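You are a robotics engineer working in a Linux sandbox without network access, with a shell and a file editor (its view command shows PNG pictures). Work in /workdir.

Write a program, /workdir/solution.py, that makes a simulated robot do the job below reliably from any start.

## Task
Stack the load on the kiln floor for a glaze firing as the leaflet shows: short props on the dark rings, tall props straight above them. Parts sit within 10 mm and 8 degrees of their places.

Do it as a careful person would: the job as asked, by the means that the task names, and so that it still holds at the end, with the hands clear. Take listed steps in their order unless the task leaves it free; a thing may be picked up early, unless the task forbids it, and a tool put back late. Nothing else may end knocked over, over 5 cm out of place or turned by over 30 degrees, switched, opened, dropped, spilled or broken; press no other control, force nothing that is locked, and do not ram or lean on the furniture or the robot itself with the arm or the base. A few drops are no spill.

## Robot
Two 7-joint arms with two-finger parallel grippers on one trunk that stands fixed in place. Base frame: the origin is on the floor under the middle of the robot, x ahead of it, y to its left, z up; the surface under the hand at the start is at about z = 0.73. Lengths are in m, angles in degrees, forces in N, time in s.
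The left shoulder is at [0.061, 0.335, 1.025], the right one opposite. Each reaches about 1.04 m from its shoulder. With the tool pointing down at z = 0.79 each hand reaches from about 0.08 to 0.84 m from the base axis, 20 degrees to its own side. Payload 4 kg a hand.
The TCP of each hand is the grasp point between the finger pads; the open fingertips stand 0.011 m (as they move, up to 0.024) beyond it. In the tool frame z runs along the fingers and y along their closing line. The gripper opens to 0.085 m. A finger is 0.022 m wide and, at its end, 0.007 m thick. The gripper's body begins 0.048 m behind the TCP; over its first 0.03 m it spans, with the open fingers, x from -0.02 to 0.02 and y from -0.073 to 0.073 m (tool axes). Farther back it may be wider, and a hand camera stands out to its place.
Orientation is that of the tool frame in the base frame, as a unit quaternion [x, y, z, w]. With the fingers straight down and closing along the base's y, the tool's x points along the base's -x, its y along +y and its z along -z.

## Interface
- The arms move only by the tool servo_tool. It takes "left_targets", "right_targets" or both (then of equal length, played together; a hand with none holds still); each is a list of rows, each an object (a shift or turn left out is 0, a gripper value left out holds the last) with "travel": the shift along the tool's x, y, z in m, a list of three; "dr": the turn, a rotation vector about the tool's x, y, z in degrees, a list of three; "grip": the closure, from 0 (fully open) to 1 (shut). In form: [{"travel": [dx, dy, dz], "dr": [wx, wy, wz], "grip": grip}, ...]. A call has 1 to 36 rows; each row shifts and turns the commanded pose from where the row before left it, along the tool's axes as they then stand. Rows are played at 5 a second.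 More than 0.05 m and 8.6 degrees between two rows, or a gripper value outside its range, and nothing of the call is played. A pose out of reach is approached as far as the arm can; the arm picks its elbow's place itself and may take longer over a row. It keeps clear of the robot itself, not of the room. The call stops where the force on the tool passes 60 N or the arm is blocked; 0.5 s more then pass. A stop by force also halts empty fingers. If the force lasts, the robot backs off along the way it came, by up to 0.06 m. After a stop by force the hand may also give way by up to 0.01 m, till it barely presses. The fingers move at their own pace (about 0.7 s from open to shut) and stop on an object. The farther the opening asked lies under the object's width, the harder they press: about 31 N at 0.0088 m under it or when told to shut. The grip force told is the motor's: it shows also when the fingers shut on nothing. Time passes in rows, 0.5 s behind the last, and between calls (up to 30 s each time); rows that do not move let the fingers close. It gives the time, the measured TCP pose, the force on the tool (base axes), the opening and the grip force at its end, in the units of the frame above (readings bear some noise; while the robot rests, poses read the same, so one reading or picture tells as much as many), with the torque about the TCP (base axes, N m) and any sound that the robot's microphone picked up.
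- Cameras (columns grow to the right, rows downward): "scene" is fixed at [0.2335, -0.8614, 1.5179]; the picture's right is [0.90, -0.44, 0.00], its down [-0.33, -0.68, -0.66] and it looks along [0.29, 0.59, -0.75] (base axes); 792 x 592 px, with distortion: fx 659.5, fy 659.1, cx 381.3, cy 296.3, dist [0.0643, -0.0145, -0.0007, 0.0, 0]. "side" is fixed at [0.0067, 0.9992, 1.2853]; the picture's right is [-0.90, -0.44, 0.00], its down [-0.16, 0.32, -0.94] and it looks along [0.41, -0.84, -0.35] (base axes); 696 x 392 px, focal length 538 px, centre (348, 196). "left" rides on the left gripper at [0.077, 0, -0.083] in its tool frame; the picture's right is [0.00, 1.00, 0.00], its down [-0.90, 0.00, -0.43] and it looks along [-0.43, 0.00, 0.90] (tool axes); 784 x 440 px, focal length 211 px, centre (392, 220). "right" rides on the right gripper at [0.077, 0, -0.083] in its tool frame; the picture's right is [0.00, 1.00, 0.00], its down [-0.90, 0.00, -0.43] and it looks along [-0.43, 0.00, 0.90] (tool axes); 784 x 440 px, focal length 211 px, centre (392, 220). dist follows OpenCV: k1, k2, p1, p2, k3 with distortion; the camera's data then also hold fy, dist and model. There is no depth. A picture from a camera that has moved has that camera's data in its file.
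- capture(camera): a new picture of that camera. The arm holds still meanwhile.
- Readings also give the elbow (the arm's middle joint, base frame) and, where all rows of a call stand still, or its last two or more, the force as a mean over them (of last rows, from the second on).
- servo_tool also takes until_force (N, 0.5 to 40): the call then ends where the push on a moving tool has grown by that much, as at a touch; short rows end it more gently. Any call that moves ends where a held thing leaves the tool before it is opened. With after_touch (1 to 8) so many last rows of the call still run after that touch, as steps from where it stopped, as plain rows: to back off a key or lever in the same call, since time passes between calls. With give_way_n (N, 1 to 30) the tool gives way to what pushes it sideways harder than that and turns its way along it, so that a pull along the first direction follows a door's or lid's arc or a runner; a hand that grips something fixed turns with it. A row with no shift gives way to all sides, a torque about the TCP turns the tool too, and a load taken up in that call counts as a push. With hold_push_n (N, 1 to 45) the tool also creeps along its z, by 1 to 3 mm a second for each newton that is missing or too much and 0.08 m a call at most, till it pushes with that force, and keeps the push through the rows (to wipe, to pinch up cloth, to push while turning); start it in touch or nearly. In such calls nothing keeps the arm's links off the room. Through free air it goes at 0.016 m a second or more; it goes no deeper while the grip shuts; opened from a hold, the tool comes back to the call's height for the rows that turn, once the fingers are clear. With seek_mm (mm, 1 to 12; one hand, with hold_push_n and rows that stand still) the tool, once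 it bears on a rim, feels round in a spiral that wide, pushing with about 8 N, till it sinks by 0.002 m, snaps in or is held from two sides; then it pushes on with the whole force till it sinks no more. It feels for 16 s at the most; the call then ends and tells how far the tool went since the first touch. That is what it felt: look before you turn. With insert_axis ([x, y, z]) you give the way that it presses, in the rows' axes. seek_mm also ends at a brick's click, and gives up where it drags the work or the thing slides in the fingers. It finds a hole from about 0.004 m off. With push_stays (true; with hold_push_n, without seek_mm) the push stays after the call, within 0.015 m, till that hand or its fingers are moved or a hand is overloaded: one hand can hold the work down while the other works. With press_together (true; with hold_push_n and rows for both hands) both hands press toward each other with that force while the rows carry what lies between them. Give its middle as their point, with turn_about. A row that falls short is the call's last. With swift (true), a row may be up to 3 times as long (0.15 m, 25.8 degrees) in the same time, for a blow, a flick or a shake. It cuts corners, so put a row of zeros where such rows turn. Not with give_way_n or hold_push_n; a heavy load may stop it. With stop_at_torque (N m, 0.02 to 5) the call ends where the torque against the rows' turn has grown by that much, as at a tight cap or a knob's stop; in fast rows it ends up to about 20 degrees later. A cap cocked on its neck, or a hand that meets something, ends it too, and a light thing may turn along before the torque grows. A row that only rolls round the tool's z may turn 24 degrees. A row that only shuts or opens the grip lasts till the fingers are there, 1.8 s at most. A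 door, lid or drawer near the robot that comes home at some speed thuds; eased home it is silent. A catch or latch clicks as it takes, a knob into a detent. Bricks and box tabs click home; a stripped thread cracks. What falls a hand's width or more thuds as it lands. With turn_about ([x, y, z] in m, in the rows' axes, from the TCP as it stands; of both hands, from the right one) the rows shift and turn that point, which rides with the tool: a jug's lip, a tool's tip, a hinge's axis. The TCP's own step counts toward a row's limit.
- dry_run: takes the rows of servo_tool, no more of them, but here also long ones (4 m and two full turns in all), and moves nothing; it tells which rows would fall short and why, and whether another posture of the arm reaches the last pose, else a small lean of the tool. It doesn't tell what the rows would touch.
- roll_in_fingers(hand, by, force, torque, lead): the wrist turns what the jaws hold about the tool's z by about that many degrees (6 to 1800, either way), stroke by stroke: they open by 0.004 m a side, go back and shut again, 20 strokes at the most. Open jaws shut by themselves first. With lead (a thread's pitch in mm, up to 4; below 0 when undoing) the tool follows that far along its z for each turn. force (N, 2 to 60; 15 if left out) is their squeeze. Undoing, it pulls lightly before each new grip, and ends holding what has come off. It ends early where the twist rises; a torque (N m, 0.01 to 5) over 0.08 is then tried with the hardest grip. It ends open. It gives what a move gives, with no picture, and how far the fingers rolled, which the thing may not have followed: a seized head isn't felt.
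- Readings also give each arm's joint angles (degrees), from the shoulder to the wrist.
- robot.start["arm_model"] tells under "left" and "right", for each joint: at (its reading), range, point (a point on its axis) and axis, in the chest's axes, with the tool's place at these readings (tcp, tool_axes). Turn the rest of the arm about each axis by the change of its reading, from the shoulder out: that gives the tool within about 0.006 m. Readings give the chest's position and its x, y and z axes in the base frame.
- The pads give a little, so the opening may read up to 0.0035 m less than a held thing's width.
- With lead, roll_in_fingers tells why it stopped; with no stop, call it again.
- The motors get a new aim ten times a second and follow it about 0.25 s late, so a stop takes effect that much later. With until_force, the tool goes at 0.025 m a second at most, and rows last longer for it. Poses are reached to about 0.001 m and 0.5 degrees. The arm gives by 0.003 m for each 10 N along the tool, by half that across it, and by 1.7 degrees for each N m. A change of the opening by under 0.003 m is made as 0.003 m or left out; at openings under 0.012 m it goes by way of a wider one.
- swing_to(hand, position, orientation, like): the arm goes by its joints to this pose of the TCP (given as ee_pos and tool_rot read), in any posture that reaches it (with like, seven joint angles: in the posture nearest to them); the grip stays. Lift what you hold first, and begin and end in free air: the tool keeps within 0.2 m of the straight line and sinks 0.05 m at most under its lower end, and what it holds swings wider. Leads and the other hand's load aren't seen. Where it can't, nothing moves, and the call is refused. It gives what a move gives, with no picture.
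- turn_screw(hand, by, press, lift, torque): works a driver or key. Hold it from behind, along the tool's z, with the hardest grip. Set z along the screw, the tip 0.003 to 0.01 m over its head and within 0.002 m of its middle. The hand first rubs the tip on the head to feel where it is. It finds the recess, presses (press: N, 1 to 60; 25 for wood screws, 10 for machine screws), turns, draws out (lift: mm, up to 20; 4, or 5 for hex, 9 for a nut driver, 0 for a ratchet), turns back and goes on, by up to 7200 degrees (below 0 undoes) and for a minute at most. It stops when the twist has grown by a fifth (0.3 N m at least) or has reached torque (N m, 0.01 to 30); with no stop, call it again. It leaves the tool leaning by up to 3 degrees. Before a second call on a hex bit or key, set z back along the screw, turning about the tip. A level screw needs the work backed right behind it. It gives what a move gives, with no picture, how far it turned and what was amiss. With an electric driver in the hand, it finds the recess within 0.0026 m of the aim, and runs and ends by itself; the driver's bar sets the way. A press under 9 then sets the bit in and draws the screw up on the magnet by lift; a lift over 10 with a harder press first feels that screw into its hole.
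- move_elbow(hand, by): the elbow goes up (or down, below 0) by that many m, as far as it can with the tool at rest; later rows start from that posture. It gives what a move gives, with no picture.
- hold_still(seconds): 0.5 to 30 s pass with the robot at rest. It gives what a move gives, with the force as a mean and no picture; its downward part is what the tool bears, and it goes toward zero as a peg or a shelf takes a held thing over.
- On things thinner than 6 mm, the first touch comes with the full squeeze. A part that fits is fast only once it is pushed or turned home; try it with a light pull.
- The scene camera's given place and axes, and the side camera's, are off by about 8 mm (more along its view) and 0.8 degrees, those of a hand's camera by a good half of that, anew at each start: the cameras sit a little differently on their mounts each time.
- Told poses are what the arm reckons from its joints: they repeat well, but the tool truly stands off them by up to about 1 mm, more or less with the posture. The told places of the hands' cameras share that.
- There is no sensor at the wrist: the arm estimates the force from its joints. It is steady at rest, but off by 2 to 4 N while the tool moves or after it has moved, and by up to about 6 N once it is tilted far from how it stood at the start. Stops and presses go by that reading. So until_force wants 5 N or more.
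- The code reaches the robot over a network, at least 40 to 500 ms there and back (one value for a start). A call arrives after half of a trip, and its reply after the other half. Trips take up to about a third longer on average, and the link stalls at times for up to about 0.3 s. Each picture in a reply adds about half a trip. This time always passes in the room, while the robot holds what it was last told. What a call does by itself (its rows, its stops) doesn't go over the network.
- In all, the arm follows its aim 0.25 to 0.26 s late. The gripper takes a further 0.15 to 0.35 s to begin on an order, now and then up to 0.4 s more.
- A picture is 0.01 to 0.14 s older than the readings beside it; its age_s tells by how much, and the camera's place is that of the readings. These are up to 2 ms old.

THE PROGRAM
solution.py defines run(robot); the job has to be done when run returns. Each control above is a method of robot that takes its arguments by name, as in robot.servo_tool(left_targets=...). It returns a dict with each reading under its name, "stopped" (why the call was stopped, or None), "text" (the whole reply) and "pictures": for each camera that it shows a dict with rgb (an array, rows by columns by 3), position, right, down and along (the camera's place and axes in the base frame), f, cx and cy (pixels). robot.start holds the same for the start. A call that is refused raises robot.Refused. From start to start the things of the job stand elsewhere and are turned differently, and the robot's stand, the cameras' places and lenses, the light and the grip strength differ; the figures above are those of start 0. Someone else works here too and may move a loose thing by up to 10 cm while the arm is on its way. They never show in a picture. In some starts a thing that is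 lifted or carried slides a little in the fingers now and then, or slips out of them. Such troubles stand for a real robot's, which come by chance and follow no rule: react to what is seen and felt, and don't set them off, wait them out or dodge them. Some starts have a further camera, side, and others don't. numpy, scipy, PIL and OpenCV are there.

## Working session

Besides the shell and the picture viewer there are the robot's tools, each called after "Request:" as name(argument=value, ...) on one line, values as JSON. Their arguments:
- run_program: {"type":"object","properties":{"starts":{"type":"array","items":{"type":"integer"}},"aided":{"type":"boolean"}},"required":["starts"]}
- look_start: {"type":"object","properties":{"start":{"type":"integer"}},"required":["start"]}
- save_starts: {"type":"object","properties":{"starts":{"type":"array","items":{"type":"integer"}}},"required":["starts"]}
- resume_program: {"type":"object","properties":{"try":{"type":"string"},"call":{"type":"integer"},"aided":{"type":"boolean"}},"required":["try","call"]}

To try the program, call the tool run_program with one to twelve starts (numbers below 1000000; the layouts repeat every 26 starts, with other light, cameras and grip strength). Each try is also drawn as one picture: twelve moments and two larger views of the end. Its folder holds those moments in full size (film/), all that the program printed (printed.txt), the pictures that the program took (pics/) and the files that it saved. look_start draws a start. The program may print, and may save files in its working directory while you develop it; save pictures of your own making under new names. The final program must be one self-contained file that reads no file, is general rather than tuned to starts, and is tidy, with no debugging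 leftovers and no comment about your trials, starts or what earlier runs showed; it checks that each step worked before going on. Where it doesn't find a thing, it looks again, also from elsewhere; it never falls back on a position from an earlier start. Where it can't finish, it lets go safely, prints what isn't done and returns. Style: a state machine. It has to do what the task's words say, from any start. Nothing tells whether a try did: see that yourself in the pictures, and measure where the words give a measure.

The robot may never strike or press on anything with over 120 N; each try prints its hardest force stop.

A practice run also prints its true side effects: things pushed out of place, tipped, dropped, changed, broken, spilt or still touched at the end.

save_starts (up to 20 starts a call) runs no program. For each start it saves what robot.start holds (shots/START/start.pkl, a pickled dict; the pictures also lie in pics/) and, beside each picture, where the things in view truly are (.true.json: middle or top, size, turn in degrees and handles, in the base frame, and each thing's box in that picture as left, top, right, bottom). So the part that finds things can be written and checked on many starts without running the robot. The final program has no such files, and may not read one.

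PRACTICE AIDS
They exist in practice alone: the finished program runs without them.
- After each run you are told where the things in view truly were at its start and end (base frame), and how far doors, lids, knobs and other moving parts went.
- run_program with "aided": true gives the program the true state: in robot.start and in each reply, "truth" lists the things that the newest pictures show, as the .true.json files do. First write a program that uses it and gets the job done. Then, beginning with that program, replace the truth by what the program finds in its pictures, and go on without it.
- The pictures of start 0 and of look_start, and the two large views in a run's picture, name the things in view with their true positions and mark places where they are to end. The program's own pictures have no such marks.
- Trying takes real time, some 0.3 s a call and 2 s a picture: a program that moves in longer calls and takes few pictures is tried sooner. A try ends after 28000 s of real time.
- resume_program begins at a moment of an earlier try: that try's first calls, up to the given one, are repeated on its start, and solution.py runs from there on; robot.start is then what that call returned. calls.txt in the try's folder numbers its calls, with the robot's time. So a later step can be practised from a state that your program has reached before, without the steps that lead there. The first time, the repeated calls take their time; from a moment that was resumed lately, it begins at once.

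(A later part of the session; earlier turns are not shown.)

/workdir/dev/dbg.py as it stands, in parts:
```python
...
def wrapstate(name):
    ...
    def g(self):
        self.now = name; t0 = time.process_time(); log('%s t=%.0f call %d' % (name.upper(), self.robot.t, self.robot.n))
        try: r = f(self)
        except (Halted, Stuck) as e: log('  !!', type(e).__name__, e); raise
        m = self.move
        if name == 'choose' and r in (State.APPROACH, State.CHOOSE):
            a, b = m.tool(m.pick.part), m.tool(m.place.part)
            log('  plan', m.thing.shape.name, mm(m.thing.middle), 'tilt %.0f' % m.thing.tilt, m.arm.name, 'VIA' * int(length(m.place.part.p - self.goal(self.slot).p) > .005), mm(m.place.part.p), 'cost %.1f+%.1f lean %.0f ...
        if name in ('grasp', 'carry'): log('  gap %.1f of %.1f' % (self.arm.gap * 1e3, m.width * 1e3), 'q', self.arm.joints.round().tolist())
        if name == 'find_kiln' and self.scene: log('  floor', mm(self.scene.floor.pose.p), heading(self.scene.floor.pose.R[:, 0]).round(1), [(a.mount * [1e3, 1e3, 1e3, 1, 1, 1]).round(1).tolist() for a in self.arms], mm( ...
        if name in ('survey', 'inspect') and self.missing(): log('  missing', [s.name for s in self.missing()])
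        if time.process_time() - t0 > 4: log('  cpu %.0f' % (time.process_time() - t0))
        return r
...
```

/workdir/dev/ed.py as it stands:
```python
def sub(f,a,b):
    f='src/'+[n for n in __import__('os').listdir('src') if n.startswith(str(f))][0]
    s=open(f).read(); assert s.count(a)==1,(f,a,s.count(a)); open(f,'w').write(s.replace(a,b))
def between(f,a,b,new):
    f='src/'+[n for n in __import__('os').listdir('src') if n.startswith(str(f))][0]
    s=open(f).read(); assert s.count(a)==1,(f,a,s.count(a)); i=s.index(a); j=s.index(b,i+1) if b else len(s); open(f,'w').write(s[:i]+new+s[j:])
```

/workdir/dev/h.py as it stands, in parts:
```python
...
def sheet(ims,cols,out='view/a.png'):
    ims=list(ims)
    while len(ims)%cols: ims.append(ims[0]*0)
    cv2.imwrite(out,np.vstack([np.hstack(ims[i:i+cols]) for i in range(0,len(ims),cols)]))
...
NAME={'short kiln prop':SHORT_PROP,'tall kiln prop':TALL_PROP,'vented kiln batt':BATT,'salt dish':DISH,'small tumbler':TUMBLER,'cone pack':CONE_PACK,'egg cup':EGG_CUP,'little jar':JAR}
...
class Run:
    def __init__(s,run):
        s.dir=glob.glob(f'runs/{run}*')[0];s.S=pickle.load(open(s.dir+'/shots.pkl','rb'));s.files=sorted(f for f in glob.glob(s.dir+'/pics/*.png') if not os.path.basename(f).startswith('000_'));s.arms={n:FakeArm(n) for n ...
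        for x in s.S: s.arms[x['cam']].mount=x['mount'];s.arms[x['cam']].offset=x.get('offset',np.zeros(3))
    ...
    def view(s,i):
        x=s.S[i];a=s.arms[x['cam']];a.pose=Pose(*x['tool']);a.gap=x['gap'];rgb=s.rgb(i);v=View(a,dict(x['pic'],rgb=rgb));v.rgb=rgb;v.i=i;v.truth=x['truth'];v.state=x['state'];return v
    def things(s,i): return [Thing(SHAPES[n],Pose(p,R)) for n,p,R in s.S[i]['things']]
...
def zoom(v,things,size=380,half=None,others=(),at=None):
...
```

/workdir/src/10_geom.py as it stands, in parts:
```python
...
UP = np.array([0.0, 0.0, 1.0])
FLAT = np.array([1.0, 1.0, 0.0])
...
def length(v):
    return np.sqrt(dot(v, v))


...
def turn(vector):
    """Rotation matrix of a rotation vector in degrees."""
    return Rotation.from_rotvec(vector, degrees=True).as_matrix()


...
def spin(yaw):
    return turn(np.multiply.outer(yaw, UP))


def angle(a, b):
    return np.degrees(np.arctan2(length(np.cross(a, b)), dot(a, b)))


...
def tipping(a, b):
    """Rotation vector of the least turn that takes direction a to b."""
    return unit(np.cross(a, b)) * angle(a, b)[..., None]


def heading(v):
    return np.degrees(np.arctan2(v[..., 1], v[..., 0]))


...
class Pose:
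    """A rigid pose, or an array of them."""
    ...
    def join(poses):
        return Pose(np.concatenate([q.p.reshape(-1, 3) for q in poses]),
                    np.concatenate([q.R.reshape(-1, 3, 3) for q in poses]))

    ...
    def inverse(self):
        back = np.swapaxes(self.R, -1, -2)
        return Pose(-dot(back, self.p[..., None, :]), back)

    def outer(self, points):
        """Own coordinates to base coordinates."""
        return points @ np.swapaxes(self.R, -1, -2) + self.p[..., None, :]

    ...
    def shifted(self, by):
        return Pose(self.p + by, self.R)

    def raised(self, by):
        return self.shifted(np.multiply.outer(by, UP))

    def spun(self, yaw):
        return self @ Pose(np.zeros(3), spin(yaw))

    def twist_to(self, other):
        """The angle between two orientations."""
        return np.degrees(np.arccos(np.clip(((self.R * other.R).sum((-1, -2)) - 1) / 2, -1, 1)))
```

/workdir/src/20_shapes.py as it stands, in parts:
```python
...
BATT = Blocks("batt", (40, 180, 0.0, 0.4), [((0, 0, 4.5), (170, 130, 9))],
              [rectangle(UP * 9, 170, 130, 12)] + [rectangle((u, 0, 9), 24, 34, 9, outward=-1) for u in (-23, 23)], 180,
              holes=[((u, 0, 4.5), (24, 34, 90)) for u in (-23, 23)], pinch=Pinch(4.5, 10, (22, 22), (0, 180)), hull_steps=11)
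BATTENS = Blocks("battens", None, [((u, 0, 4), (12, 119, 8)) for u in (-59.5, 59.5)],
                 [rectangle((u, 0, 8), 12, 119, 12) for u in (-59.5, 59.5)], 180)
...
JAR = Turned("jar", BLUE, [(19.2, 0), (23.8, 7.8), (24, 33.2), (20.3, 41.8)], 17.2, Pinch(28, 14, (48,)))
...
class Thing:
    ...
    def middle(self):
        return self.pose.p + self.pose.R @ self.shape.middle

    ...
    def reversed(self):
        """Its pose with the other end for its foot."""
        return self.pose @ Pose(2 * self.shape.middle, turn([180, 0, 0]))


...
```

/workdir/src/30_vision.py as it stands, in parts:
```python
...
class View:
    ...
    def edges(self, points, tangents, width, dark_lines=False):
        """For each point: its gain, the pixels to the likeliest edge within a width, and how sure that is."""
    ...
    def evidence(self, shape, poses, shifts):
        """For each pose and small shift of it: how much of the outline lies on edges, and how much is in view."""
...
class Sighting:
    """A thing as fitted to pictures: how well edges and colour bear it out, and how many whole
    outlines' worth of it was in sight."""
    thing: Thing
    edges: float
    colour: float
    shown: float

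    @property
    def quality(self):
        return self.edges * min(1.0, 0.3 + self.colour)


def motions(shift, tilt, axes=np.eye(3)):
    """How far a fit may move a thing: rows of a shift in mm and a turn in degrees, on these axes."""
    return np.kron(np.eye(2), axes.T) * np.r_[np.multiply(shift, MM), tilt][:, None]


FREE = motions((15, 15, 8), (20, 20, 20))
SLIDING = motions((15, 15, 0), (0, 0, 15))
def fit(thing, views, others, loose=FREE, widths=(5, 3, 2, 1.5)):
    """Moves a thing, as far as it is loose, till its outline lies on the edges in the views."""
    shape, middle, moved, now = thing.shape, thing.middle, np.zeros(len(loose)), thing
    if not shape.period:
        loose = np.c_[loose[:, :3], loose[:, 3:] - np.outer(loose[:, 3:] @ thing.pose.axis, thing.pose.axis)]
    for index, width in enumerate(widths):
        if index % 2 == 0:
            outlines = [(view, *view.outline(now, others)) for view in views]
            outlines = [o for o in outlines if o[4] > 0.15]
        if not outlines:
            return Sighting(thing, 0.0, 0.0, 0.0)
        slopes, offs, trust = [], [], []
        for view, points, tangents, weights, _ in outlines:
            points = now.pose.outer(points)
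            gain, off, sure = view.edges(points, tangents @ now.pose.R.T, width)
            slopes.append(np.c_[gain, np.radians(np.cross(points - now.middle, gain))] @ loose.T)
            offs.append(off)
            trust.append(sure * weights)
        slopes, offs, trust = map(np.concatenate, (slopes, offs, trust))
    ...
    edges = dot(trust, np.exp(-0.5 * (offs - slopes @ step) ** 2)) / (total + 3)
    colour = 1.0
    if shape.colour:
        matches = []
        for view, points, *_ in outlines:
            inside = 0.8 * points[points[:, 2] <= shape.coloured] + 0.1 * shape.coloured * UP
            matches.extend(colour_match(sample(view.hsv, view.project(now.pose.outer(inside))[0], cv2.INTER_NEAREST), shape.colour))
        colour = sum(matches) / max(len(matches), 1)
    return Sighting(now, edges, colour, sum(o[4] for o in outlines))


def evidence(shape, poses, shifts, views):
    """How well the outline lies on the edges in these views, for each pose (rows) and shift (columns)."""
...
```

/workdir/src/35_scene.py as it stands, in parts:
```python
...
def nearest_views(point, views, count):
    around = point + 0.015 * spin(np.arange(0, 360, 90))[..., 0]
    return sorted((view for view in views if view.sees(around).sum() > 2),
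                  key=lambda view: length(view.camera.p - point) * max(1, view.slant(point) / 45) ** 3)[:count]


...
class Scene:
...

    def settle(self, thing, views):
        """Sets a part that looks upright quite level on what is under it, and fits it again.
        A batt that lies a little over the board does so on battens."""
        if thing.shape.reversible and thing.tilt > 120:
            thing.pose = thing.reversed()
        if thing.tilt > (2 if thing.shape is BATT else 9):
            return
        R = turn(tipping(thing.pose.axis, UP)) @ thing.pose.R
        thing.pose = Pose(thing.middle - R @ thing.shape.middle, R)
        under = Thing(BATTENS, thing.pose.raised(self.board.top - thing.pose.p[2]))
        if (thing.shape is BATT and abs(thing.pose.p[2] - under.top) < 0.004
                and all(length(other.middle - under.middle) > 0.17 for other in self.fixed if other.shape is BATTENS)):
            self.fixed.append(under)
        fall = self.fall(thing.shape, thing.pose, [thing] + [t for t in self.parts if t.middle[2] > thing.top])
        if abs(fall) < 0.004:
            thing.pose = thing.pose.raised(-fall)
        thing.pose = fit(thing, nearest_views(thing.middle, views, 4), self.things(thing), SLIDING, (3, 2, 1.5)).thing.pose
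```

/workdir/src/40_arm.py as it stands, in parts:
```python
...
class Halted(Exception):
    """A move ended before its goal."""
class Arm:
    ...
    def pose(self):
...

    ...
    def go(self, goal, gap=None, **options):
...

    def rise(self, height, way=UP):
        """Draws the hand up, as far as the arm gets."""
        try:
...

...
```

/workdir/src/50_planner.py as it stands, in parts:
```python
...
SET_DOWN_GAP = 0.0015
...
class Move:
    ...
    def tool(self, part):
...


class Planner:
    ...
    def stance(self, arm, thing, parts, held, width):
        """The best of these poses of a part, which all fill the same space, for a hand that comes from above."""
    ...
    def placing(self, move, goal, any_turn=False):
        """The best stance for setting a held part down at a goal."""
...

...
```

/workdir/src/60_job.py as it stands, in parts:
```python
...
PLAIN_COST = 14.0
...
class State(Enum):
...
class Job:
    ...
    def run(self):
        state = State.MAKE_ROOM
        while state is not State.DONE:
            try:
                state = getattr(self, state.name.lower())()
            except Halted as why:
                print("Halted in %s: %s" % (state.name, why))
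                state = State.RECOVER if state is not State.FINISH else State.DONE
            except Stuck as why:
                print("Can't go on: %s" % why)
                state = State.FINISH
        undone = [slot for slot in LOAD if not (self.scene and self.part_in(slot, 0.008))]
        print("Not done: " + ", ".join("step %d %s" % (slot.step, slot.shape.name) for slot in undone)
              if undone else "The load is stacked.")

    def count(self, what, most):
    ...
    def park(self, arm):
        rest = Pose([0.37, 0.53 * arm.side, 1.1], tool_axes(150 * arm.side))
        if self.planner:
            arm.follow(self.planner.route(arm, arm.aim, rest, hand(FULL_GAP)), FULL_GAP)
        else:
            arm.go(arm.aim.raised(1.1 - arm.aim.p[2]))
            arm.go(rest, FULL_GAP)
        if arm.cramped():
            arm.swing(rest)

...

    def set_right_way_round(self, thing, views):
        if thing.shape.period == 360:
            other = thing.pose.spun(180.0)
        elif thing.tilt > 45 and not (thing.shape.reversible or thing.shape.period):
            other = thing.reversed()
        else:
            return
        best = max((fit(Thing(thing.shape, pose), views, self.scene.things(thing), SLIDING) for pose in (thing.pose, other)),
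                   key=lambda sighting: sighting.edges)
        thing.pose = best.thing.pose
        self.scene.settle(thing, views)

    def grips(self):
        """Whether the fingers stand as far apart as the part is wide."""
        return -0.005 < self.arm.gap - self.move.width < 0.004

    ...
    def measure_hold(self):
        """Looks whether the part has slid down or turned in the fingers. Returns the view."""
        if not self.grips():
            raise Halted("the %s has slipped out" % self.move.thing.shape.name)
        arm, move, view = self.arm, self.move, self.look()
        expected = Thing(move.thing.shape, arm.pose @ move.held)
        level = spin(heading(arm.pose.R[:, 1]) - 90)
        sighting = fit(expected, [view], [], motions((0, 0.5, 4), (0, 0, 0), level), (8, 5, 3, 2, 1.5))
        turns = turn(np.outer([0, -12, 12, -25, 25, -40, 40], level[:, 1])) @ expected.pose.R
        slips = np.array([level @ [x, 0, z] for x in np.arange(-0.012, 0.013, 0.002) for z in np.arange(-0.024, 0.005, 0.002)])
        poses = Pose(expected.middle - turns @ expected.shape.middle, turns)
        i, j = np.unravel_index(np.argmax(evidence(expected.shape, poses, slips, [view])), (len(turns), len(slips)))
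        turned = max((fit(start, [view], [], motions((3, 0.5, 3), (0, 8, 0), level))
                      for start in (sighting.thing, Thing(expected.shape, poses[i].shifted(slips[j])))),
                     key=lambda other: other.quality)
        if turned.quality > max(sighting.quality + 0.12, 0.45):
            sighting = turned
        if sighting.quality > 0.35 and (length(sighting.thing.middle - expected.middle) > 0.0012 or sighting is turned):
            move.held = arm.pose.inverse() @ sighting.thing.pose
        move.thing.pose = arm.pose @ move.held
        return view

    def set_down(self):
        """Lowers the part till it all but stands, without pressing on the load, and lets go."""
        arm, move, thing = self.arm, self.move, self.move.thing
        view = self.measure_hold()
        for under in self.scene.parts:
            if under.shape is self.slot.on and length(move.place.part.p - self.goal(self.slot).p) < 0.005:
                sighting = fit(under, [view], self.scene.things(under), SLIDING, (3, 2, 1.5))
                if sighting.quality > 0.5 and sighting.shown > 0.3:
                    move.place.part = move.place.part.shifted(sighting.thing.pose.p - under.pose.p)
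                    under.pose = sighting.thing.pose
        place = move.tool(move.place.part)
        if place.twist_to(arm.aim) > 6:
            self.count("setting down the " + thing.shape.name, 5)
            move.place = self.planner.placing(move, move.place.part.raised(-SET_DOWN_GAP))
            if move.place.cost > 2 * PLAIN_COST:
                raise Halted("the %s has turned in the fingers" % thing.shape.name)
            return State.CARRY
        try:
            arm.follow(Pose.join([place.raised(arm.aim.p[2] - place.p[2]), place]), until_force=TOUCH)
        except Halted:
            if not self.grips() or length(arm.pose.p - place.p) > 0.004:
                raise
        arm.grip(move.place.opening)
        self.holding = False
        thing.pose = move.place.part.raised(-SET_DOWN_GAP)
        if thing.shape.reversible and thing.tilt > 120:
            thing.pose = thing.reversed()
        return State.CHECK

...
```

View /workdir/view/a.png

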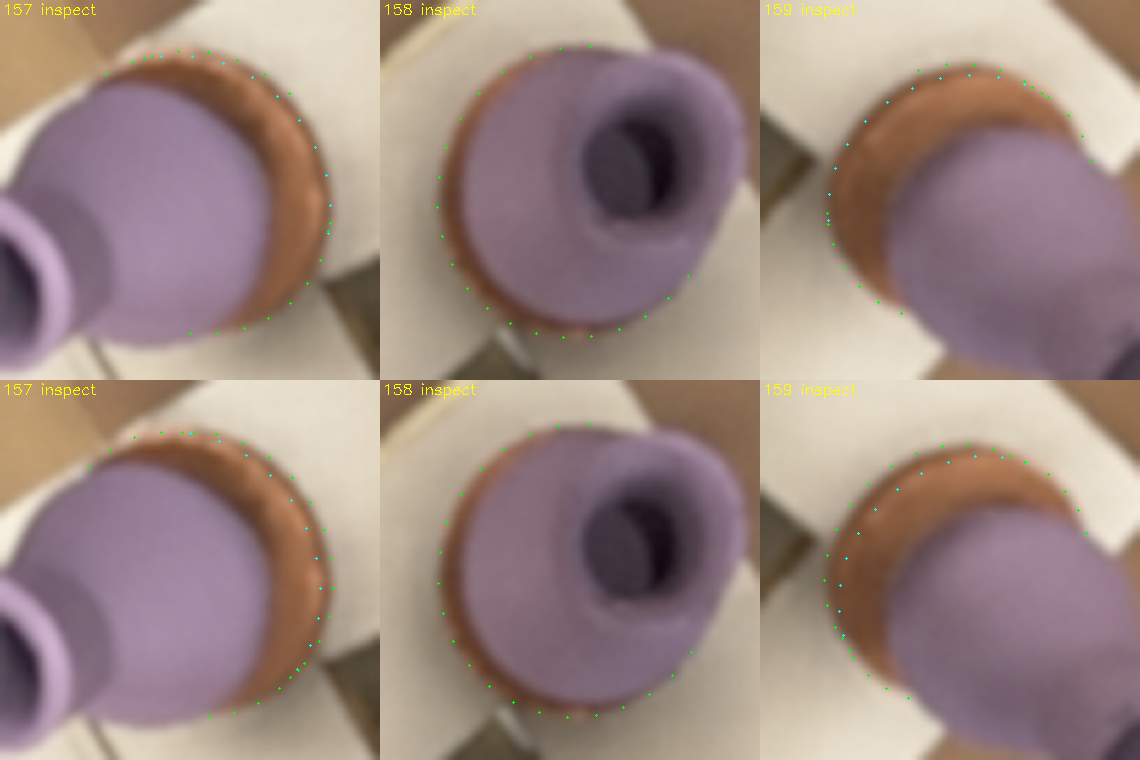

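```bash
cd /workdir && grep -h "^END" runs/015_start{1,3,9,10,12,13,15}/log.txt | grep "vase\|disc\|lid\|END cup" | tr '\n' ';'; cat > dev/t6.py <<'EOF'
exec(open('dev/h.py').read())
def one(run):
    r=Run(run);out=[]
    for i,s in enumerate(r.S):
        if s['state'] not in('lift','set_down') or s['focus'] is None: continue
        v=r.view(i);sh=r.things(i)[s['focus']].shape;tool=Pose(*s['tool']);expected=Thing(sh,tool@Pose(*s['held']))
        level = spin(heading(tool.R[:, 1]) - 90)
        a = fit(expected, [v], [], motions((0, 0.5, 4), (0, 0, 0), level), (8, 5, 3, 2, 1.5))
        turns = turn(np.outer([0, -12, 12, -25, 25, -40, 40], level[:, 1])) @ expected.pose.R
        slips = np.array([level @ [x, 0, z] for x in np.arange(-0.012, 0.013, 0.002) for z in np.arange(-0.024, 0.005, 0.002)])
        poses = Pose(expected.middle - turns @ expected.shape.middle, turns)
        k, j = np.unravel_index(np.argmax(evidence(expected.shape, poses, slips, [v])), (len(turns), len(slips)))
        b = max((fit(start, [v], [], motions((3, 0.5, 3), (0, 8, 0), level)) for start in (a.thing, Thing(expected.shape, poses[k].shifted(slips[j])))), key=lambda other: other.quality)
        if b.quality>a.quality+.1:
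            c=[q for q in s['truth'] if NAME.get(q['name']) is sh];e=''
            if c:
                q=min(c,key=lambda q:length(expected.middle-q['centre']));e='true tilt %s err a %s %.0f b %s %.0f'%(q['tilt'],((a.thing.middle-q['centre'])@level*1e3).round(1),a.thing.tilt,((b.thing.middle-q['centre'])@level*1e3).round(1),b.thing.tilt)
            out.append(f"{run} {i} {s['state']} {sh.name} a {a.quality:.2f} b {b.quality:.2f} d {((b.thing.middle-a.thing.middle)@level*1e3).round(1)} {b.thing.pose.twist_to(a.thing.pose):.0f} {e}")
    return out
if __name__=='__main__':
    import multiprocessing as mp;cv2.setNumThreads(1)
    for o in mp.get_context('fork').Pool(2).imap(one,['015_start%d'%i for i in(1,2,3,7,9,10,12,13,15)]): print('\n'.join(o))
EOF
sed -i "s|s.dir=glob.glob(f'runs/{run}\*')\[0\]|s.dir=sorted(glob.glob(f'runs/{run}*'),key=len)[0]|" dev/h.py; OMP_NUM_THREADS=1 python3 dev/t6.py
```

```text
END cup [-0.2,-1.1,0.0] 0.0;END disc [0.2,0.4,0.0] 0.0;END vase [-1.3,0.8,-0.1] 0.0;END lid [-1.1,-0.1,-0.4] 0.0;END cup [0.3,-0.4,0.0] 0.0;END disc [0.2,-1.3,0.0] 0.0;END vase [-0.2,0.1,-0.1] 0.0;END lid [0.0,-0.1,-0.5] 0.0;END cup [-1.1,-0.6,0.0] 0.0;END disc [-0.3,-1.5,0.0] 0.0;END vase [-1.4,1.5,-0.1] 0.0;END lid [-1.4,0.6,0.3] 0.0;END cup [-0.3,-0.7,0.0] 0.0;END disc [0.7,-0.7,0.0] 0.0;END vase [0.2,0.5,-0.1] 0.0;END lid [0.2,-0.1,0.8] 0.0;END cup [0.1,0.3,0.0] 0.0;END disc [-0.2,-1.3,0.0] 0.0;END vase [2.0,-0.8,-0.1] 0.0;END lid [0.4,0.6,0.4] 0.0;END cup [1.0,0.4,0.0] 0.0;END disc [-0.3,-1.3,0.0] 0.0;END vase [1.3,-2.3,-0.1] 0.0;END lid [0.5,0.7,-0.0] 0.0;END cup [0.4,-1.1,0.0] 0.0;END disc [-0.3,-1.4,0.0] 0.0;END vase [1.6,0.3,-0.1] 0.0;END lid [0.5,0.8,0.0] 0.0;015_start1 31 set_down short prop a 0.55 b 0.65 d [ 1.   0.3 -0.9] 1 true tilt 0 err a [-1.4 -0.9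  1. ] 0 b [-0.4 -0.6  0.1] 1
015_start1 70 set_down batt a 0.66 b 0.80 d [ 1.1  0.  -0. ] 0 true tilt 0 err a [-0.1 -1.1 -0.3] 0 b [ 1.  -1.1 -0.3] 0
015_start1 104 set_down tumbler a 0.46 b 0.80 d [0.4 0.2 2.1] 4 true tilt 4 err a [-1.8 -0.6 -2. ] 0 b [-1.4 -0.4  0.1] 5
015_start1 113 set_down batt a 0.54 b 0.75 d [ 0.8 -0.  -0.1] 0 true tilt 0 err a [-0.8  0.9  0.3] 0 b [0.  0.9 0.3] 0
015_start2 42 set_down short prop a 0.55 b 0.65 d [ 1.3 -0.2 -1.2] 1 true tilt 0 err a [-0.6  1.   1.1] 0 b [ 0.6  0.8 -0.1] 1
015_start2 70 lift salt dish a 0.59 b 0.80 d [-0.1 -0.1  1.6] 2 true tilt 30 err a [-0.6  0.5 -0.8] 32 b [-0.7  0.4  0.8] 30
015_start2 122 lift batt a 0.59 b 0.79 d [0.6 0.  0. ] 0 true tilt 0 err a [-0.4  1.1 -0.5] 0 b [ 0.3  1.1 -0.4] 0
015_start2 140 lift jar a 0.68 b 0.79 d [-1.1 -0.3  1.2] 1 true tilt 0 err a [ 0.7 -0.5 -0.6] 0 b [-0.4 -0.7  0.6] 1
015_start2 141 set_down jar a 0.69 b 0.80 d [-0.9  0.   0.9] 1 true tilt 0 err a [ 0.6  1.2 -0.1] 0 b [-0.2  1.2  0.8] 1
015_start2 160 set_down vase a 0.30 b 0.70 d [-1.1 -0.1 -2.7] 7 
015_start2 165 lift disc a 0.49 b 0.67 d [ 0.3 -0.4  3.5] 16 
015_start3 76 set_down batt a 0.55 b 0.79 d [1.2 0.  0.1] 0 true tilt 1 err a [ 0.2  1.1 -0.7] 0 b [ 1.3  1.1 -0.6] 0
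015_start3 92 set_down tall prop a 0.61 b 0.74 d [-1.2 -0.1  0.3] 3 true tilt 2 err a [ 0.4 -1.8 -2.1] 0 b [-0.8 -1.9 -1.8] 3
015_start3 109 lift tumbler a 0.64 b 0.75 d [ 1.3 -0.3 -1.3] 0 true tilt 88 err a [-2.  -0.6  1.5] 90 b [-0.7 -0.9  0.1] 90
015_start3 110 set_down tumbler a 0.56 b 0.74 d [ 2.3 -0.1 -0.8] 0 true tilt 89 err a [-2.4  1.2  2.2] 90 b [-0.1  1.2  1.4] 90
015_start7 40 set_down short prop a 0.55 b 0.71 d [ 3.8 -0.2 -2.3] 1 true tilt 0 err a [-0.2 -0.7  0.7] 0 b [ 3.6 -0.9 -1.6] 1
015_start7 128 set_down disc a 0.60 b 0.74 d [-0.1 -0.1  0.7] 3 
015_start7 134 set_down jar a 0.51 b 0.64 d [ 1.3 -0.3  2. ] 3 true tilt 88 err a [-0.3 -0.2  0.9] 90 b [ 1.  -0.5  2.9] 92
015_start7 162 lift vase a 0.57 b 0.71 d [ 2.2 -0.3 -5. ] 2 
015_start7 167 lift disc a 0.35 b 0.52 d [-2.2 -0.5 -5.7] 23 
015_start7 169 set_down disc a 0.53 b 0.72 d [-0.4 -0.2  4.1] 14 
015_start7 174 lift disc a 0.41 b 0.69 d [ 0.6 -0.1  1.5] 7 
015_start7 198 lift vase a 0.60 b 0.72 d [ 2.5 -0.1 -3.5] 2 
015_start7 208 lift disc a 0.36 b 0.60 d [ 0.5 -0.2  2.7] 9 
015_start7 260 lift vase a 0.59 b 0.71 d [ 2.1 -0.2 -3.4] 2 
015_start7 265 lift disc a 0.36 b 0.66 d [ 0.5 -0.1  3.2] 11 
015_start7 294 lift disc a 0.44 b 0.70 d [-0.  -0.   3.2] 8 
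015_start9 36 lift short prop a 0.60 b 0.70 d [ 1.8 -0.2 -2.2] 1 true tilt 0 err a [-0.3 -0.7  0. ] 0 b [ 1.5 -0.8 -2.2] 1
015_start9 85 lift tall prop a 0.56 b 0.67 d [ 0.4 -0.   0.2] 2 true tilt 90 err a [0.  0.6 1. ] 88 b [0.4 0.5 1.2] 90
015_start9 113 set_down batt a 0.52 b 0.77 d [ 0.7 -0.   0.1] 0 true tilt 0 err a [-0.5  0.8  0.1] 0 b [0.2 0.8 0.1] 0
015_start9 125 set_down disc a 0.65 b 0.77 d [ 0.2 -0.   0.5] 3 
015_start10 40 set_down short prop a 0.56 b 0.72 d [ 3.9  0.1 -2.6] 3 true tilt 1 err a [0.3 0.3 0.1] 0 b [ 4.3  0.4 -2.5] 3
015_start10 95 lift tall prop a 0.66 b 0.81 d [-1.7  0.   2.2] 12 true tilt 90 err a [ 1.4 -1.3  0.1] 92 b [-0.3 -1.3  2.3] 92
015_start10 132 lift tumbler a 0.62 b 0.80 d [ 1.   0.  -3.8] 10 true tilt 88 err a [ 0.8 -1.   0.4] 90 b [ 1.8 -1.  -3.4] 80
015_start10 152 set_down batt a 0.54 b 0.76 d [0.7 0.  0. ] 0 true tilt 0 err a [ 0.6 -0.9  0.3] 0 b [ 1.3 -0.9  0.3] 0
015_start12 70 set_down batt a 0.57 b 0.71 d [ 0.7 -0.  -0. ] 0 true tilt 0 err a [-0.3  0.6 -0.6] 0 b [ 0.4  0.6 -0.6] 0
015_start12 75 set_down tall prop a 0.59 b 0.69 d [ 0.7 -0.1 -0.1] 1 true tilt 0 err a [-1.4  0.7  0.4] 0 b [-0.7  0.6  0.3] 1
015_start12 132 set_down jar a 0.62 b 0.73 d [-0.8  0.1  0.9] 1 true tilt 0 err a [ 0.6  0.8 -0.2] 0 b [-0.2  0.8  0.7] 1
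015_start13 78 set_down tall prop a 0.60 b 0.72 d [ 1.6  0.2 -1.2] 1 true tilt 0 err a [0.1 0.7 1.1] 0 b [ 1.7  0.8 -0.1] 1
015_start13 83 set_down tall prop a 0.52 b 0.64 d [ 1.9  0.3 -2.1] 0 true tilt 0 err a [-0.9  1.8  0.2] 0 b [ 1.   2.1 -1.9] 0
015_start13 107 set_down tumbler a 0.63 b 0.74 d [ 1.9  0.2 -1.3] 0 true tilt 0 err a [0.4 2.2 0.5] 0 b [ 2.3  2.5 -0.7] 0
015_start13 116 set_down batt a 0.51 b 0.73 d [0.8 0.  0.1] 0 true tilt 0 err a [0.2 0.5 0.9] 0 b [1.  0.5 1. ] 0
015_start13 133 lift jar a 0.53 b 0.71 d [-1.5  0.1  0.8] 1 true tilt 0 err a [1.3 0.8 0. ] 0 b [-0.1  0.9  0.8] 1
015_start13 139 set_down vase a 0.57 b 0.68 d [-1.1  0.1  1. ] 1 
015_start15 43 set_down short prop a 0.52 b 0.77 d [-3.1 -0.   1.9] 0 true tilt 91 err a [-1.5 -0.5  1.4] 90 b [-4.6 -0.5  3.3] 90
015_start15 60 lift salt dish a 0.33 b 0.73 d [-2.6  0.  -2.6] 13 true tilt 14 err a [ 2.8 -0.   3.1] 29 b [0.2 0.  0.5] 15
015_start15 68 set_down salt dish a 0.64 b 0.76 d [-0.6 -0.4  1. ] 3 true tilt 4 err a [ 1.  -0.6 -0.9] 0 b [ 0.4 -0.9  0.1] 4
015_start15 83 set_down batt a 0.52 b 0.65 d [ 0.8 -0.1  0.1] 0 true tilt 0 err a [-1.7  0.   0.2] 0 b [-0.9 -0.   0.3] 0
015_start15 93 set_down tall prop a 0.60 b 0.70 d [ 0.6 -0.1 -0.2] 1 true tilt 0 err a [-1.2  0.8  0.1] 0 b [-0.6  0.7 -0.1] 1
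015_start15 124 lift batt a 0.54 b 0.79 d [ 0.6 -0.  -0.1] 0 true tilt 0 err a [-1.   0.6  0. ] 0 b [-0.4  0.6 -0.1] 0
015_start15 125 set_down batt a 0.62 b 0.74 d [ 0.4 -0.  -0. ] 0 true tilt 0 err a [ 0.  -0.1 -0.2] 0 b [ 0.4 -0.1 -0.2] 0
015_start15 142 lift jar a 0.62 b 0.81 d [-1.1 -0.1  0.9] 1 true tilt 0 err a [ 0.2 -0.4  0.2] 0 b [-0.9 -0.5  1.1] 1
015_start15 148 set_down vase a 0.58 b 0.69 d [-0.2  0.  -0.8] 1 
```

```bash
cd /workdir && grep -n "jar" runs/015_start7/log.txt | cut -c1-170 | head -24; cat > /tmp/a.py <<'EOF'
exec(open('dev/h.py').read())
r=Run('015_start7');ims=[]
for i in range(9,160):
    J=[t for t in r.things(i) if t.shape is JAR]
    if not J: continue
    s=r.S[i];cam=np.array(s['pic']['position'])
    if length(cam-J[0].middle)<.2 and angle(J[0].middle-cam,np.array(s['pic']['along']))<45: ims.append(i)
print(ims);ims=ims[:4]+ims[4::max(1,len(ims)//8)][:8]
sheet([zoom(r.view(i),[],size=280,half=50,at=[t for t in r.things(i) if t.shape is JAR][0].middle) for i in ims],4)
EOF
python3 /tmp/a.py
```

```text
35:      fit review jar q 0.82/0.80 shown 3.0 moved [0.4,-0.4,1.6] 1.1  err[0.9,-0.2,3.5] tilt 177/0
37:      fit <genexpr> jar q 0.82/0.80 shown 3.0 moved [0.0,-0.0,0.0] 0.0  err[0.9,-0.2,3.5] tilt 177/0
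38:      fit <genexpr> jar q 0.70/0.90 shown 3.0 moved [0.6,-0.4,0.0] 0.1  err[1.5,-0.6,3.5] tilt 3/0
509:  plan jar [344.9,167.8,763.5] tilt 177 right VIA [306.0,271.4,764.9] cost 4.4+4.6 lean 48/45 open 24/24 ease 46/44
512:  plan jar [344.9,167.8,763.5] tilt 177 left VIA [336.0,-208.6,764.9] cost 3.4+4.2 lean 43/45 open 24/24 ease 39/37
516:      fit recheck jar q 0.57/0.71 shown 1.0 moved [0.3,1.4,0.0] 0.1  err[1.2,1.2,3.5] tilt 177/0
518:      fit recheck jar q 0.60/0.71 shown 1.0 moved [0.3,0.4,0.0] 0.4  err[1.5,1.6,3.5] tilt 177/0
521:      fit grasp jar q 0.57/0.53 shown 1.0 moved [-2.5,-1.8,0.0] 0.0  err[-1.0,-0.2,3.5] tilt 177/0
526:      fit measure_hold jar q 0.52/0.53 shown 0.7 moved [-0.2,0.3,-2.9] 0.0  err[-0.4,-0.9,0.5] tilt 177/0
532:      fit measure_hold jar q 0.51/1.00 shown 0.7 moved [0.0,-0.1,2.2] 0.0  err[0.3,0.2,0.9] tilt 90/88
537:      fit recheck jar q 0.71/1.00 shown 1.0 moved [3.5,-0.5,0.0] 1.6  err[0.4,-0.1,1.4] tilt 90/86
540:  plan jar [360.4,-209.1,763.4] tilt 90 right  [500.1,58.4,907.9] cost 2.9+4.5 lean 38/52 open 24/24 ease 42/25
543:      fit recheck jar q 0.55/0.25 shown 1.0 moved [1.7,-0.4,0.0] 0.4  err[2.0,-0.5,1.4] tilt 90/86
548:      fit review jar q 0.72/0.39 shown 3.0 moved [1.3,-0.4,-0.5] 3.8  err[1.6,-0.5,0.8] tilt 94/86
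549:      fit <genexpr> jar q 0.83/0.66 shown 3.0 moved [-0.0,0.0,0.0] 0.0  err[1.6,-0.5,0.9] tilt 88/86
550:      fit <genexpr> jar q 0.70/0.39 shown 3.0 moved [0.2,0.0,0.0] 0.0  err[1.8,-0.5,0.9] tilt 92/86
553:  plan jar [361.6,-209.5,762.9] tilt 88 left  [500.1,58.4,907.9] cost 4.0+3.3 lean 43/45 open 24/24 ease 42/41
556:      fit recheck jar q 0.70/1.00 shown 1.0 moved [-0.4,-0.3,0.0] 0.1  err[1.2,-0.8,0.9] tilt 88/86
558:      fit recheck jar q 0.71/1.00 shown 1.0 moved [-0.1,0.1,0.0] 0.3  err[1.2,-0.7,0.9] tilt 88/86
561:      fit grasp jar q 0.64/0.92 shown 1.0 moved [1.0,-0.5,0.0] 1.2  err[2.2,-1.2,0.9] tilt 88/86
566:      fit measure_hold jar q 0.73/0.96 shown 0.8 moved [0.0,-0.1,-0.5] 0.0  err[2.0,-0.2,0.9] tilt 88/87
572:      fit measure_hold jar q 0.76/1.00 shown 0.8 moved [0.6,-0.0,0.8] 0.0  err[1.3,0.9,0.1] tilt 0/1
577:      fit recheck jar q 0.75/1.00 shown 1.0 moved [1.9,1.2,0.0] 0.0  err[1.0,0.6,0.3] tilt 0/0
627:      fit set_down jar q 0.59/1.00 shown 0.6 moved [0.2,0.3,0.0] 0.0  err[1.2,0.9,0.3] tilt 0/0
[30, 31, 32, 33, 49, 50, 51, 130, 131, 132, 133, 135, 136, 140, 141, 142, 143, 145, 155, 159]
```

View /workdir/view/a.png

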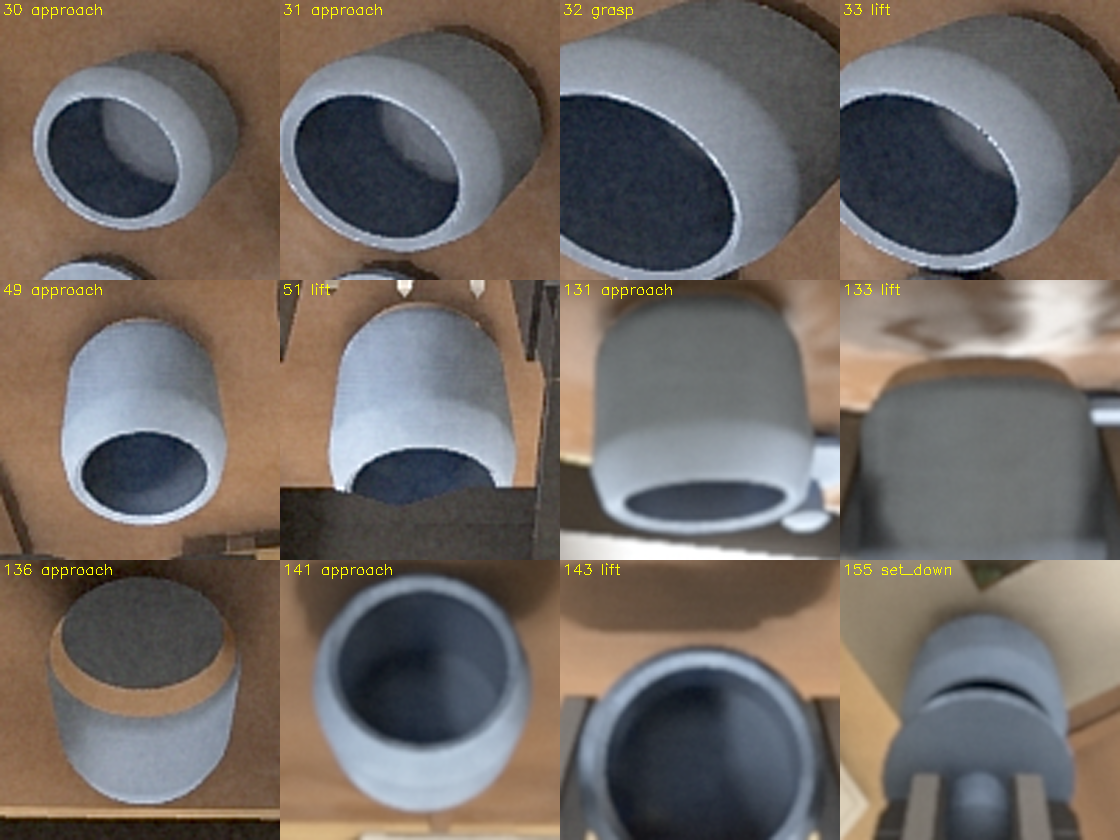

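```bash
cd /workdir && grep -n "!!" -B14 -A22 runs/015_start10/log.txt | cut -c1-190; head -22 runs/015_start2/log.txt | cut -c1-330
```

```text
50-      fit review tall prop q 0.74/1.00 shown 3.0 moved [0.1,-0.1,-1.4] 2.7  err[-1.8,1.2,-0.7] tilt 92/90
51-      fit <genexpr> tumbler q 0.72/0.88 shown 3.0 moved [0.0,0.0,0.0] 0.1  err[-1.1,1.8,0.5] tilt 88/88
52-      fit <genexpr> tumbler q 0.56/0.81 shown 3.0 moved [0.1,-1.1,0.0] 5.5  err[-1.0,0.7,0.5] tilt 92/88
53-INSPECT t=181 call 69
54-CHOOSE t=181 call 69
55-  plan short prop [348.9,240.8,760.6] tilt 0 right  [473.4,67.3,786.1] cost 1.5+0.3 lean 0/0 open 24/24 ease 43/47
56-APPROACH t=181 call 71
57-    pic 30 call 74
58-      fit recheck short prop q 0.85/0.94 shown 1.0 moved [-0.4,0.3,0.0] 0.0  err[-1.5,1.1,0.6] tilt 0/0
59-    pic 31 call 76
60-      fit recheck short prop q 0.76/0.95 shown 1.0 moved [0.4,-0.1,0.0] 0.0  err[-1.1,1.0,0.6] tilt 0/0
61-GRASP t=197 call 76
62-    pic 32 call 78
63-      fit grasp short prop q 0.21/0.52 shown 1.0 moved [-0.1,1.7,0.0] 0.0  err[-28.2,15.6,0.6] tilt 0/0
64:  !! Halted the short prop isn't between the fingers
65-RECOVER t=201 call 78
66-INSPECT t=204 call 79
67-    pic 33 call 83
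68-    pic 34 call 85
69-    pic 35 call 87
70-      fit review salt dish q 0.90/0.98 shown 2.8 moved [0.2,0.2,0.1] 1.0  err[-1.3,1.1,0.6] tilt 1/0
71-      fit review short prop q 0.20/0.71 shown 3.0 moved [1.4,-3.1,2.6] 9.5  err[-26.7,10.9,3.2] tilt 9/0
72-      fit review jar q 0.83/1.00 shown 2.8 moved [0.1,0.1,0.6] 0.2  err[-1.1,1.0,1.1] tilt 0/0
73-      fit review cone pack q 0.69/0.82 shown 3.0 moved [0.2,-0.2,0.1] 1.0  err[-1.0,1.0,1.2] tilt 1/0 dyaw 0.6
74-      fit <genexpr> cone pack q 0.68/0.81 shown 3.0 moved [-0.0,-0.0,0.0] 0.0  err[-1.1,1.0,1.1] tilt 0/0 dyaw 0.5
75-      fit <genexpr> cone pack q 0.53/0.81 shown 3.0 moved [-0.1,0.1,0.0] 0.1  err[-1.2,1.1,1.1] tilt 0/0 dyaw -179.4
76-INSPECT t=236 call 87
77-CHOOSE t=236 call 87
78-  plan short prop [376.3,227.7,760.6] tilt 0 left  [473.4,67.3,786.1] cost 1.6+0.9 lean 15/15 open 24/24 ease 32/46
79-APPROACH t=236 call 89
80-    pic 36 call 91
81-      fit recheck short prop q 0.79/0.94 shown 1.0 moved [0.2,-0.1,0.0] 0.0  err[-0.5,0.6,0.6] tilt 0/0
82-    pic 37 call 93
83-      fit recheck short prop q 0.75/0.96 shown 1.0 moved [0.4,0.1,0.0] 0.0  err[-0.1,0.7,0.6] tilt 0/0
84-GRASP t=247 call 93
85-    pic 38 call 95
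86-      fit grasp short prop q 0.73/0.99 shown 1.0 moved [-0.1,0.1,0.0] 0.0  err[-0.2,0.8,0.6] tilt 0/0
MAKE_ROOM t=0 call 0
FIND_KILN t=14 call 4
    pic 0 call 6
    pic 1 call 8
    pic 2 call 10
    pic 3 call 12
    pic 4 call 14
  calibrate 0.07
    call 15 servo_tool stopped: None | ['left hand out of reach, approached as far as the arm can: row 5 (row 5: joint 4, 6 at its end (1 is at the shoulder); short by 0.014 m and 1.0 degrees)', "left joints allow a turn about the tool's z of: [290.0, -60.0]"]
  !! Halted the left arm fell short
RECOVER t=44 call 15
MAKE_ROOM t=44 call 15
    call 16 servo_tool stopped: None | ['left hand out of reach, approached as far as the arm can: row 1 (row 1: joint 4, 6 at its end (1 is at the shoulder); short by 0.008 m and 0.0 degrees)', "left joints allow a turn about the tool's z of: [290.0, -60.0]"]
  !! Halted the left arm fell short
RECOVER t=45 call 16
MAKE_ROOM t=45 call 16
FIND_KILN t=56 call 20
    pic 5 call 22
    pic 6 call 26
    pic 7 call 28
    pic 8 call 30
    pic 9 call 32
```

```bash
cd /workdir && cp -r src /tmp/src_015 && cat > /tmp/e.py <<'EOF'
exec(open('dev/ed.py').read())
sub(30,'''    """A thing as fitted to pictures: how well edges and colour bear it out, and how many whole
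    outlines' worth of it was in sight."""
    thing: Thing
    edges: float
    colour: float
    shown: float
''','''    """A thing as fitted to pictures: how well edges and colour bear it out, how many whole
    outlines' worth of it was in sight, and how many edge points that makes."""
    thing: Thing
    edges: float = 0.0
    colour: float = 0.0
    shown: float = 0.0
    points: float = 0.0
''')
sub(30,"return Sighting(thing, 0.0, 0.0, 0.0)","return Sighting(thing)")
sub(30,"return Sighting(now, edges, colour, sum(o[4] for o in outlines))","return Sighting(now, edges, colour, sum(o[4] for o in outlines), total)")
between(35,'    def settle(self, thing, views):','SLIDING, (3, 2, 1.5)).thing.pose','''    def settle(self, thing, views):
        """Sets a part that looks upright quite level on what is under it, and fits it again, unless
        it clearly leans. A batt that lies a little over the board does so on battens."""
        if thing.shape.reversible and thing.tilt > 120:
            thing.pose = thing.reversed()
        if thing.tilt > (2 if thing.shape is BATT else 25):
            return
        R = turn(tipping(thing.pose.axis, UP)) @ thing.pose.R
        pose = Pose(thing.middle - R @ thing.shape.middle, R)
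        under = Thing(BATTENS, pose.raised(self.board.top - pose.p[2]))
        if (thing.shape is BATT and abs(pose.p[2] - under.top) < 0.004
                and all(length(other.middle - under.middle) > 0.17 for other in self.fixed if other.shape is BATTENS)):
            self.fixed.append(under)
        fall = self.fall(thing.shape, pose, [thing] + [other for other in self.parts if other.middle[2] > thing.top])
        level, leaning = (fit(start, nearest_views(thing.middle, views, 4), self.things(thing), SLIDING, (3, 2, 1.5))
                          for start in (Thing(thing.shape, pose.raised(-fall * (abs(fall) < 0.005))), thing))
        if thing.tilt < 6 or level.edges > leaning.edges - 0.1:
            thing.pose = level.thing.pose@@''')
s=open('src/35_scene.py').read();i=s.index('@@');print(repr(s[i:]));open('src/35_scene.py','w').write(s[:i]+'\n')
between(60,'    def set_right_way_round(self','    def grips(self):','''    def set_right_way_round(self, thing, views):
        """Of two poses with much the same outline, takes the one that explains more edges."""
        if thing.shape.period == 360:
            other, loose = thing.pose.spun(180.0), SLIDING
        elif thing.tilt > 45 and not (thing.shape.reversible or thing.shape.period):
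            other, loose = thing.reversed(), FREE
        else:
            return
        best = max((fit(Thing(thing.shape, pose), views, self.scene.things(thing), loose) for pose in (thing.pose, other)),
                   key=lambda sighting: (sighting.edges - 0.3) * sighting.points)
        thing.pose = best.thing.pose
        self.scene.settle(thing, views)

''')
EOF
cat dev/ed.py; python3 /tmp/e.py; tail -22 src/35_scene.py; grep -n "def set_right" -A18 src/60_job.py
```

```text
def sub(f,a,b):
    f='src/'+[n for n in __import__('os').listdir('src') if n.startswith(str(f))][0]
    s=open(f).read(); assert s.count(a)==1,(f,a,s.count(a)); open(f,'w').write(s.replace(a,b))
def between(f,a,b,new):
    f='src/'+[n for n in __import__('os').listdir('src') if n.startswith(str(f))][0]
    s=open(f).read(); assert s.count(a)==1,(f,a,s.count(a)); i=s.index(a); j=s.index(b,i+1) if b else len(s); open(f,'w').write(s[:i]+new+s[j:])
'@@SLIDING, (3, 2, 1.5)).thing.pose\n'
                    and not any(clash(thing, other) for other in self.things())):
                return thing.middle
        return None

    def settle(self, thing, views):
        """Sets a part that looks upright quite level on what is under it, and fits it again, unless
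        it clearly leans. A batt that lies a little over the board does so on battens."""
        if thing.shape.reversible and thing.tilt > 120:
            thing.pose = thing.reversed()
        if thing.tilt > (2 if thing.shape is BATT else 25):
            return
        R = turn(tipping(thing.pose.axis, UP)) @ thing.pose.R
        pose = Pose(thing.middle - R @ thing.shape.middle, R)
        under = Thing(BATTENS, pose.raised(self.board.top - pose.p[2]))
        if (thing.shape is BATT and abs(pose.p[2] - under.top) < 0.004
                and all(length(other.middle - under.middle) > 0.17 for other in self.fixed if other.shape is BATTENS)):
            self.fixed.append(under)
        fall = self.fall(thing.shape, pose, [thing] + [other for other in self.parts if other.middle[2] > thing.top])
        level, leaning = (fit(start, nearest_views(thing.middle, views, 4), self.things(thing), SLIDING, (3, 2, 1.5))
                          for start in (Thing(thing.shape, pose.raised(-fall * (abs(fall) < 0.005))), thing))
        if thing.tilt < 6 or level.edges > leaning.edges - 0.1:
            thing.pose = level.thing.pose
204:    def set_right_way_round(self, thing, views):
205-        """Of two poses with much the same outline, takes the one that explains more edges."""
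206-        if thing.shape.period == 360:
207-            other, loose = thing.pose.spun(180.0), SLIDING
208-        elif thing.tilt > 45 and not (thing.shape.reversible or thing.shape.period):
209-            other, loose = thing.reversed(), FREE
210-        else:
211-            return
212-        best = max((fit(Thing(thing.shape, pose), views, self.scene.things(thing), loose) for pose in (thing.pose, other)),
213-                   key=lambda sighting: (sighting.edges - 0.3) * sighting.points)
214-        thing.pose = best.thing.pose
215-        self.scene.settle(thing, views)
216-
217-    def grips(self):
218-        """Whether the fingers stand as far apart as the part is wide."""
219-        return -0.005 < self.arm.gap - self.move.width < 0.004
220-
221-    # The states
222-
```

```bash
cd /workdir && cat > /tmp/e.py <<'EOF'
exec(open('dev/ed.py').read())
between(60,'        turns = turn(np.outer([0, -12, 12','        move.thing.pose = arm.pose @ move.held\n        return view','''        changed = length(sighting.thing.middle - expected.middle) > 0.0012
        if sighting.quality < 0.5:
            turns = turn(np.outer([0, -12, 12, -25, 25, -40, 40], level[:, 1])) @ expected.pose.R
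            slips = np.array([level @ [x, 0, z] for x in np.arange(-0.012, 0.013, 0.002) for z in np.arange(-0.024, 0.005, 0.002)])
            poses = Pose(expected.middle - turns @ expected.shape.middle, turns)
            i, j = np.unravel_index(np.argmax(evidence(expected.shape, poses, slips, [view])), (len(turns), len(slips)))
            turned = max((fit(start, [view], [], motions((3, 0.5, 3), (0, 8, 0), level))
                          for start in (sighting.thing, Thing(expected.shape, poses[i].shifted(slips[j])))),
                         key=lambda other: other.quality)
            if turned.quality > max(sighting.quality + 0.15, 0.45):
                sighting, changed = turned, True
        if changed and sighting.quality > 0.35:
            move.held = arm.pose.inverse() @ sighting.thing.pose
''')
sub(60,'''            move.place = self.planner.placing(move, move.place.part.raised(-SET_DOWN_GAP))
            if move.place.cost > 2 * PLAIN_COST:
                raise Halted("the %s has turned in the fingers" % thing.shape.name)
            return State.CARRY
''','''            stance = self.planner.placing(move, move.place.part.raised(-SET_DOWN_GAP))
            if stance.cost > 2 * PLAIN_COST:
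                raise Halted("the %s has turned in the fingers" % thing.shape.name)
            move.place = stance
            return State.CARRY
''')
sub(60,"            arm.go(arm.aim.raised(1.1 - arm.aim.p[2]))\n","            arm.rise(max(rest.p[2] - arm.aim.p[2], 0.0))\n")
sub(60,'''            except Halted as why:
                print("Halted in %s: %s" % (state.name, why))
                state = State.RECOVER if state is not State.FINISH else State.DONE
            except Stuck as why:
                print("Can't go on: %s" % why)
                state = State.FINISH
''','''            except Stuck as why:
                print("Can't go on: %s" % why)
                state = State.FINISH
            except (Halted, ValueError, self.robot.Refused) as why:
                print("Halted in %s: %s" % (state.name, why))
                state = State.RECOVER if state is not State.FINISH else State.DONE
''')
EOF
python3 /tmp/e.py; sed -i "s/except (Halted, Stuck) as e: log('  !!', type(e).__name__, e); raise/except (Halted, Stuck) as e: log('  !!', type(e).__name__, e); raise\n        except Exception: log('  !!', traceback.format_exc()); raise/" dev/dbg.py
cat > dev/t7.py <<'EOF'
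exec(open('dev/h.py').read())
def one(run):
    r=Run(run);out=[];I=[i for i,s in enumerate(r.S) if s['state']=='inspect'];I=[i for i in I if i<160]
    groups=[I[k:k+3] for k in range(0,len(I)-2,3) if I[k+2]-I[k]==2]
    for g in groups:
        V=[r.view(i) for i in g];T=r.things(min(g[-1]+1,len(r.S)-1));pt=np.mean([v.tool.p+v.tool.axis*.11 for v in V],0)
        for t in T:
            if isinstance(t.shape,Turned) and not t.shape.reversible and length((t.middle-pt)*FLAT)<.11:
                o=[x for x in T if x is not t];a=fit(t,V,o)
                if a.shown<1.2 or a.quality<.5: continue
                b=fit(Thing(t.shape,a.thing.reversed()),V,o);a=fit(Thing(t.shape,b.thing.reversed()),V,o)
                f=lambda s:(s.edges-.3)*s.points
                out.append((f(b)/f(a),f'{run} {g[0]} {t.shape.name} tilt {a.thing.tilt:.0f} a {a.edges:.2f} {a.points:.0f} b {b.edges:.2f} {b.points:.0f}'))
    return out
if __name__=='__main__':
    import multiprocessing as mp;cv2.setNumThreads(1)
    O=sum(mp.get_context('fork').Pool(2).map(one,['015_start%d'%i for i in(1,2,3,7,9,10,12,13,15)]),[]);print(len(O))
    for k,l in sorted(O)[::-1][:16]: print('%.2f'%k,l)
EOF
OMP_NUM_THREADS=1 python3 dev/t7.py
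```

```text
102
2.56 015_start7 157 lid tilt 2 a 0.43 123 b 0.64 117
2.00 015_start7 21 jar tilt 177 a 0.77 109 b 0.83 193
1.55 015_start3 156 lid tilt 1 a 0.53 110 b 0.64 115
1.37 015_start9 147 jar tilt 4 a 0.47 122 b 0.67 75
1.05 015_start7 137 jar tilt 88 a 0.83 97 b 0.72 128
0.88 015_start2 26 lid tilt 0 a 0.80 126 b 0.76 122
0.84 015_start15 24 salt dish tilt 33 a 0.52 158 b 0.62 93
0.80 015_start12 145 lid tilt 1 a 0.72 124 b 0.64 121
0.80 015_start3 21 lid tilt 0 a 0.80 127 b 0.70 126
0.77 015_start15 21 lid tilt 0 a 0.83 123 b 0.72 119
0.76 015_start12 21 lid tilt 1 a 0.85 124 b 0.73 120
0.73 015_start2 154 lid tilt 1 a 0.71 123 b 0.61 118
0.72 015_start7 21 lid tilt 1 a 0.85 122 b 0.71 119
0.70 015_start15 21 jar tilt 0 a 0.79 188 b 0.88 110
0.69 015_start3 21 jar tilt 0 a 0.79 179 b 0.88 105
0.69 015_start10 27 tumbler tilt 88 a 0.72 120 b 0.61 113
```

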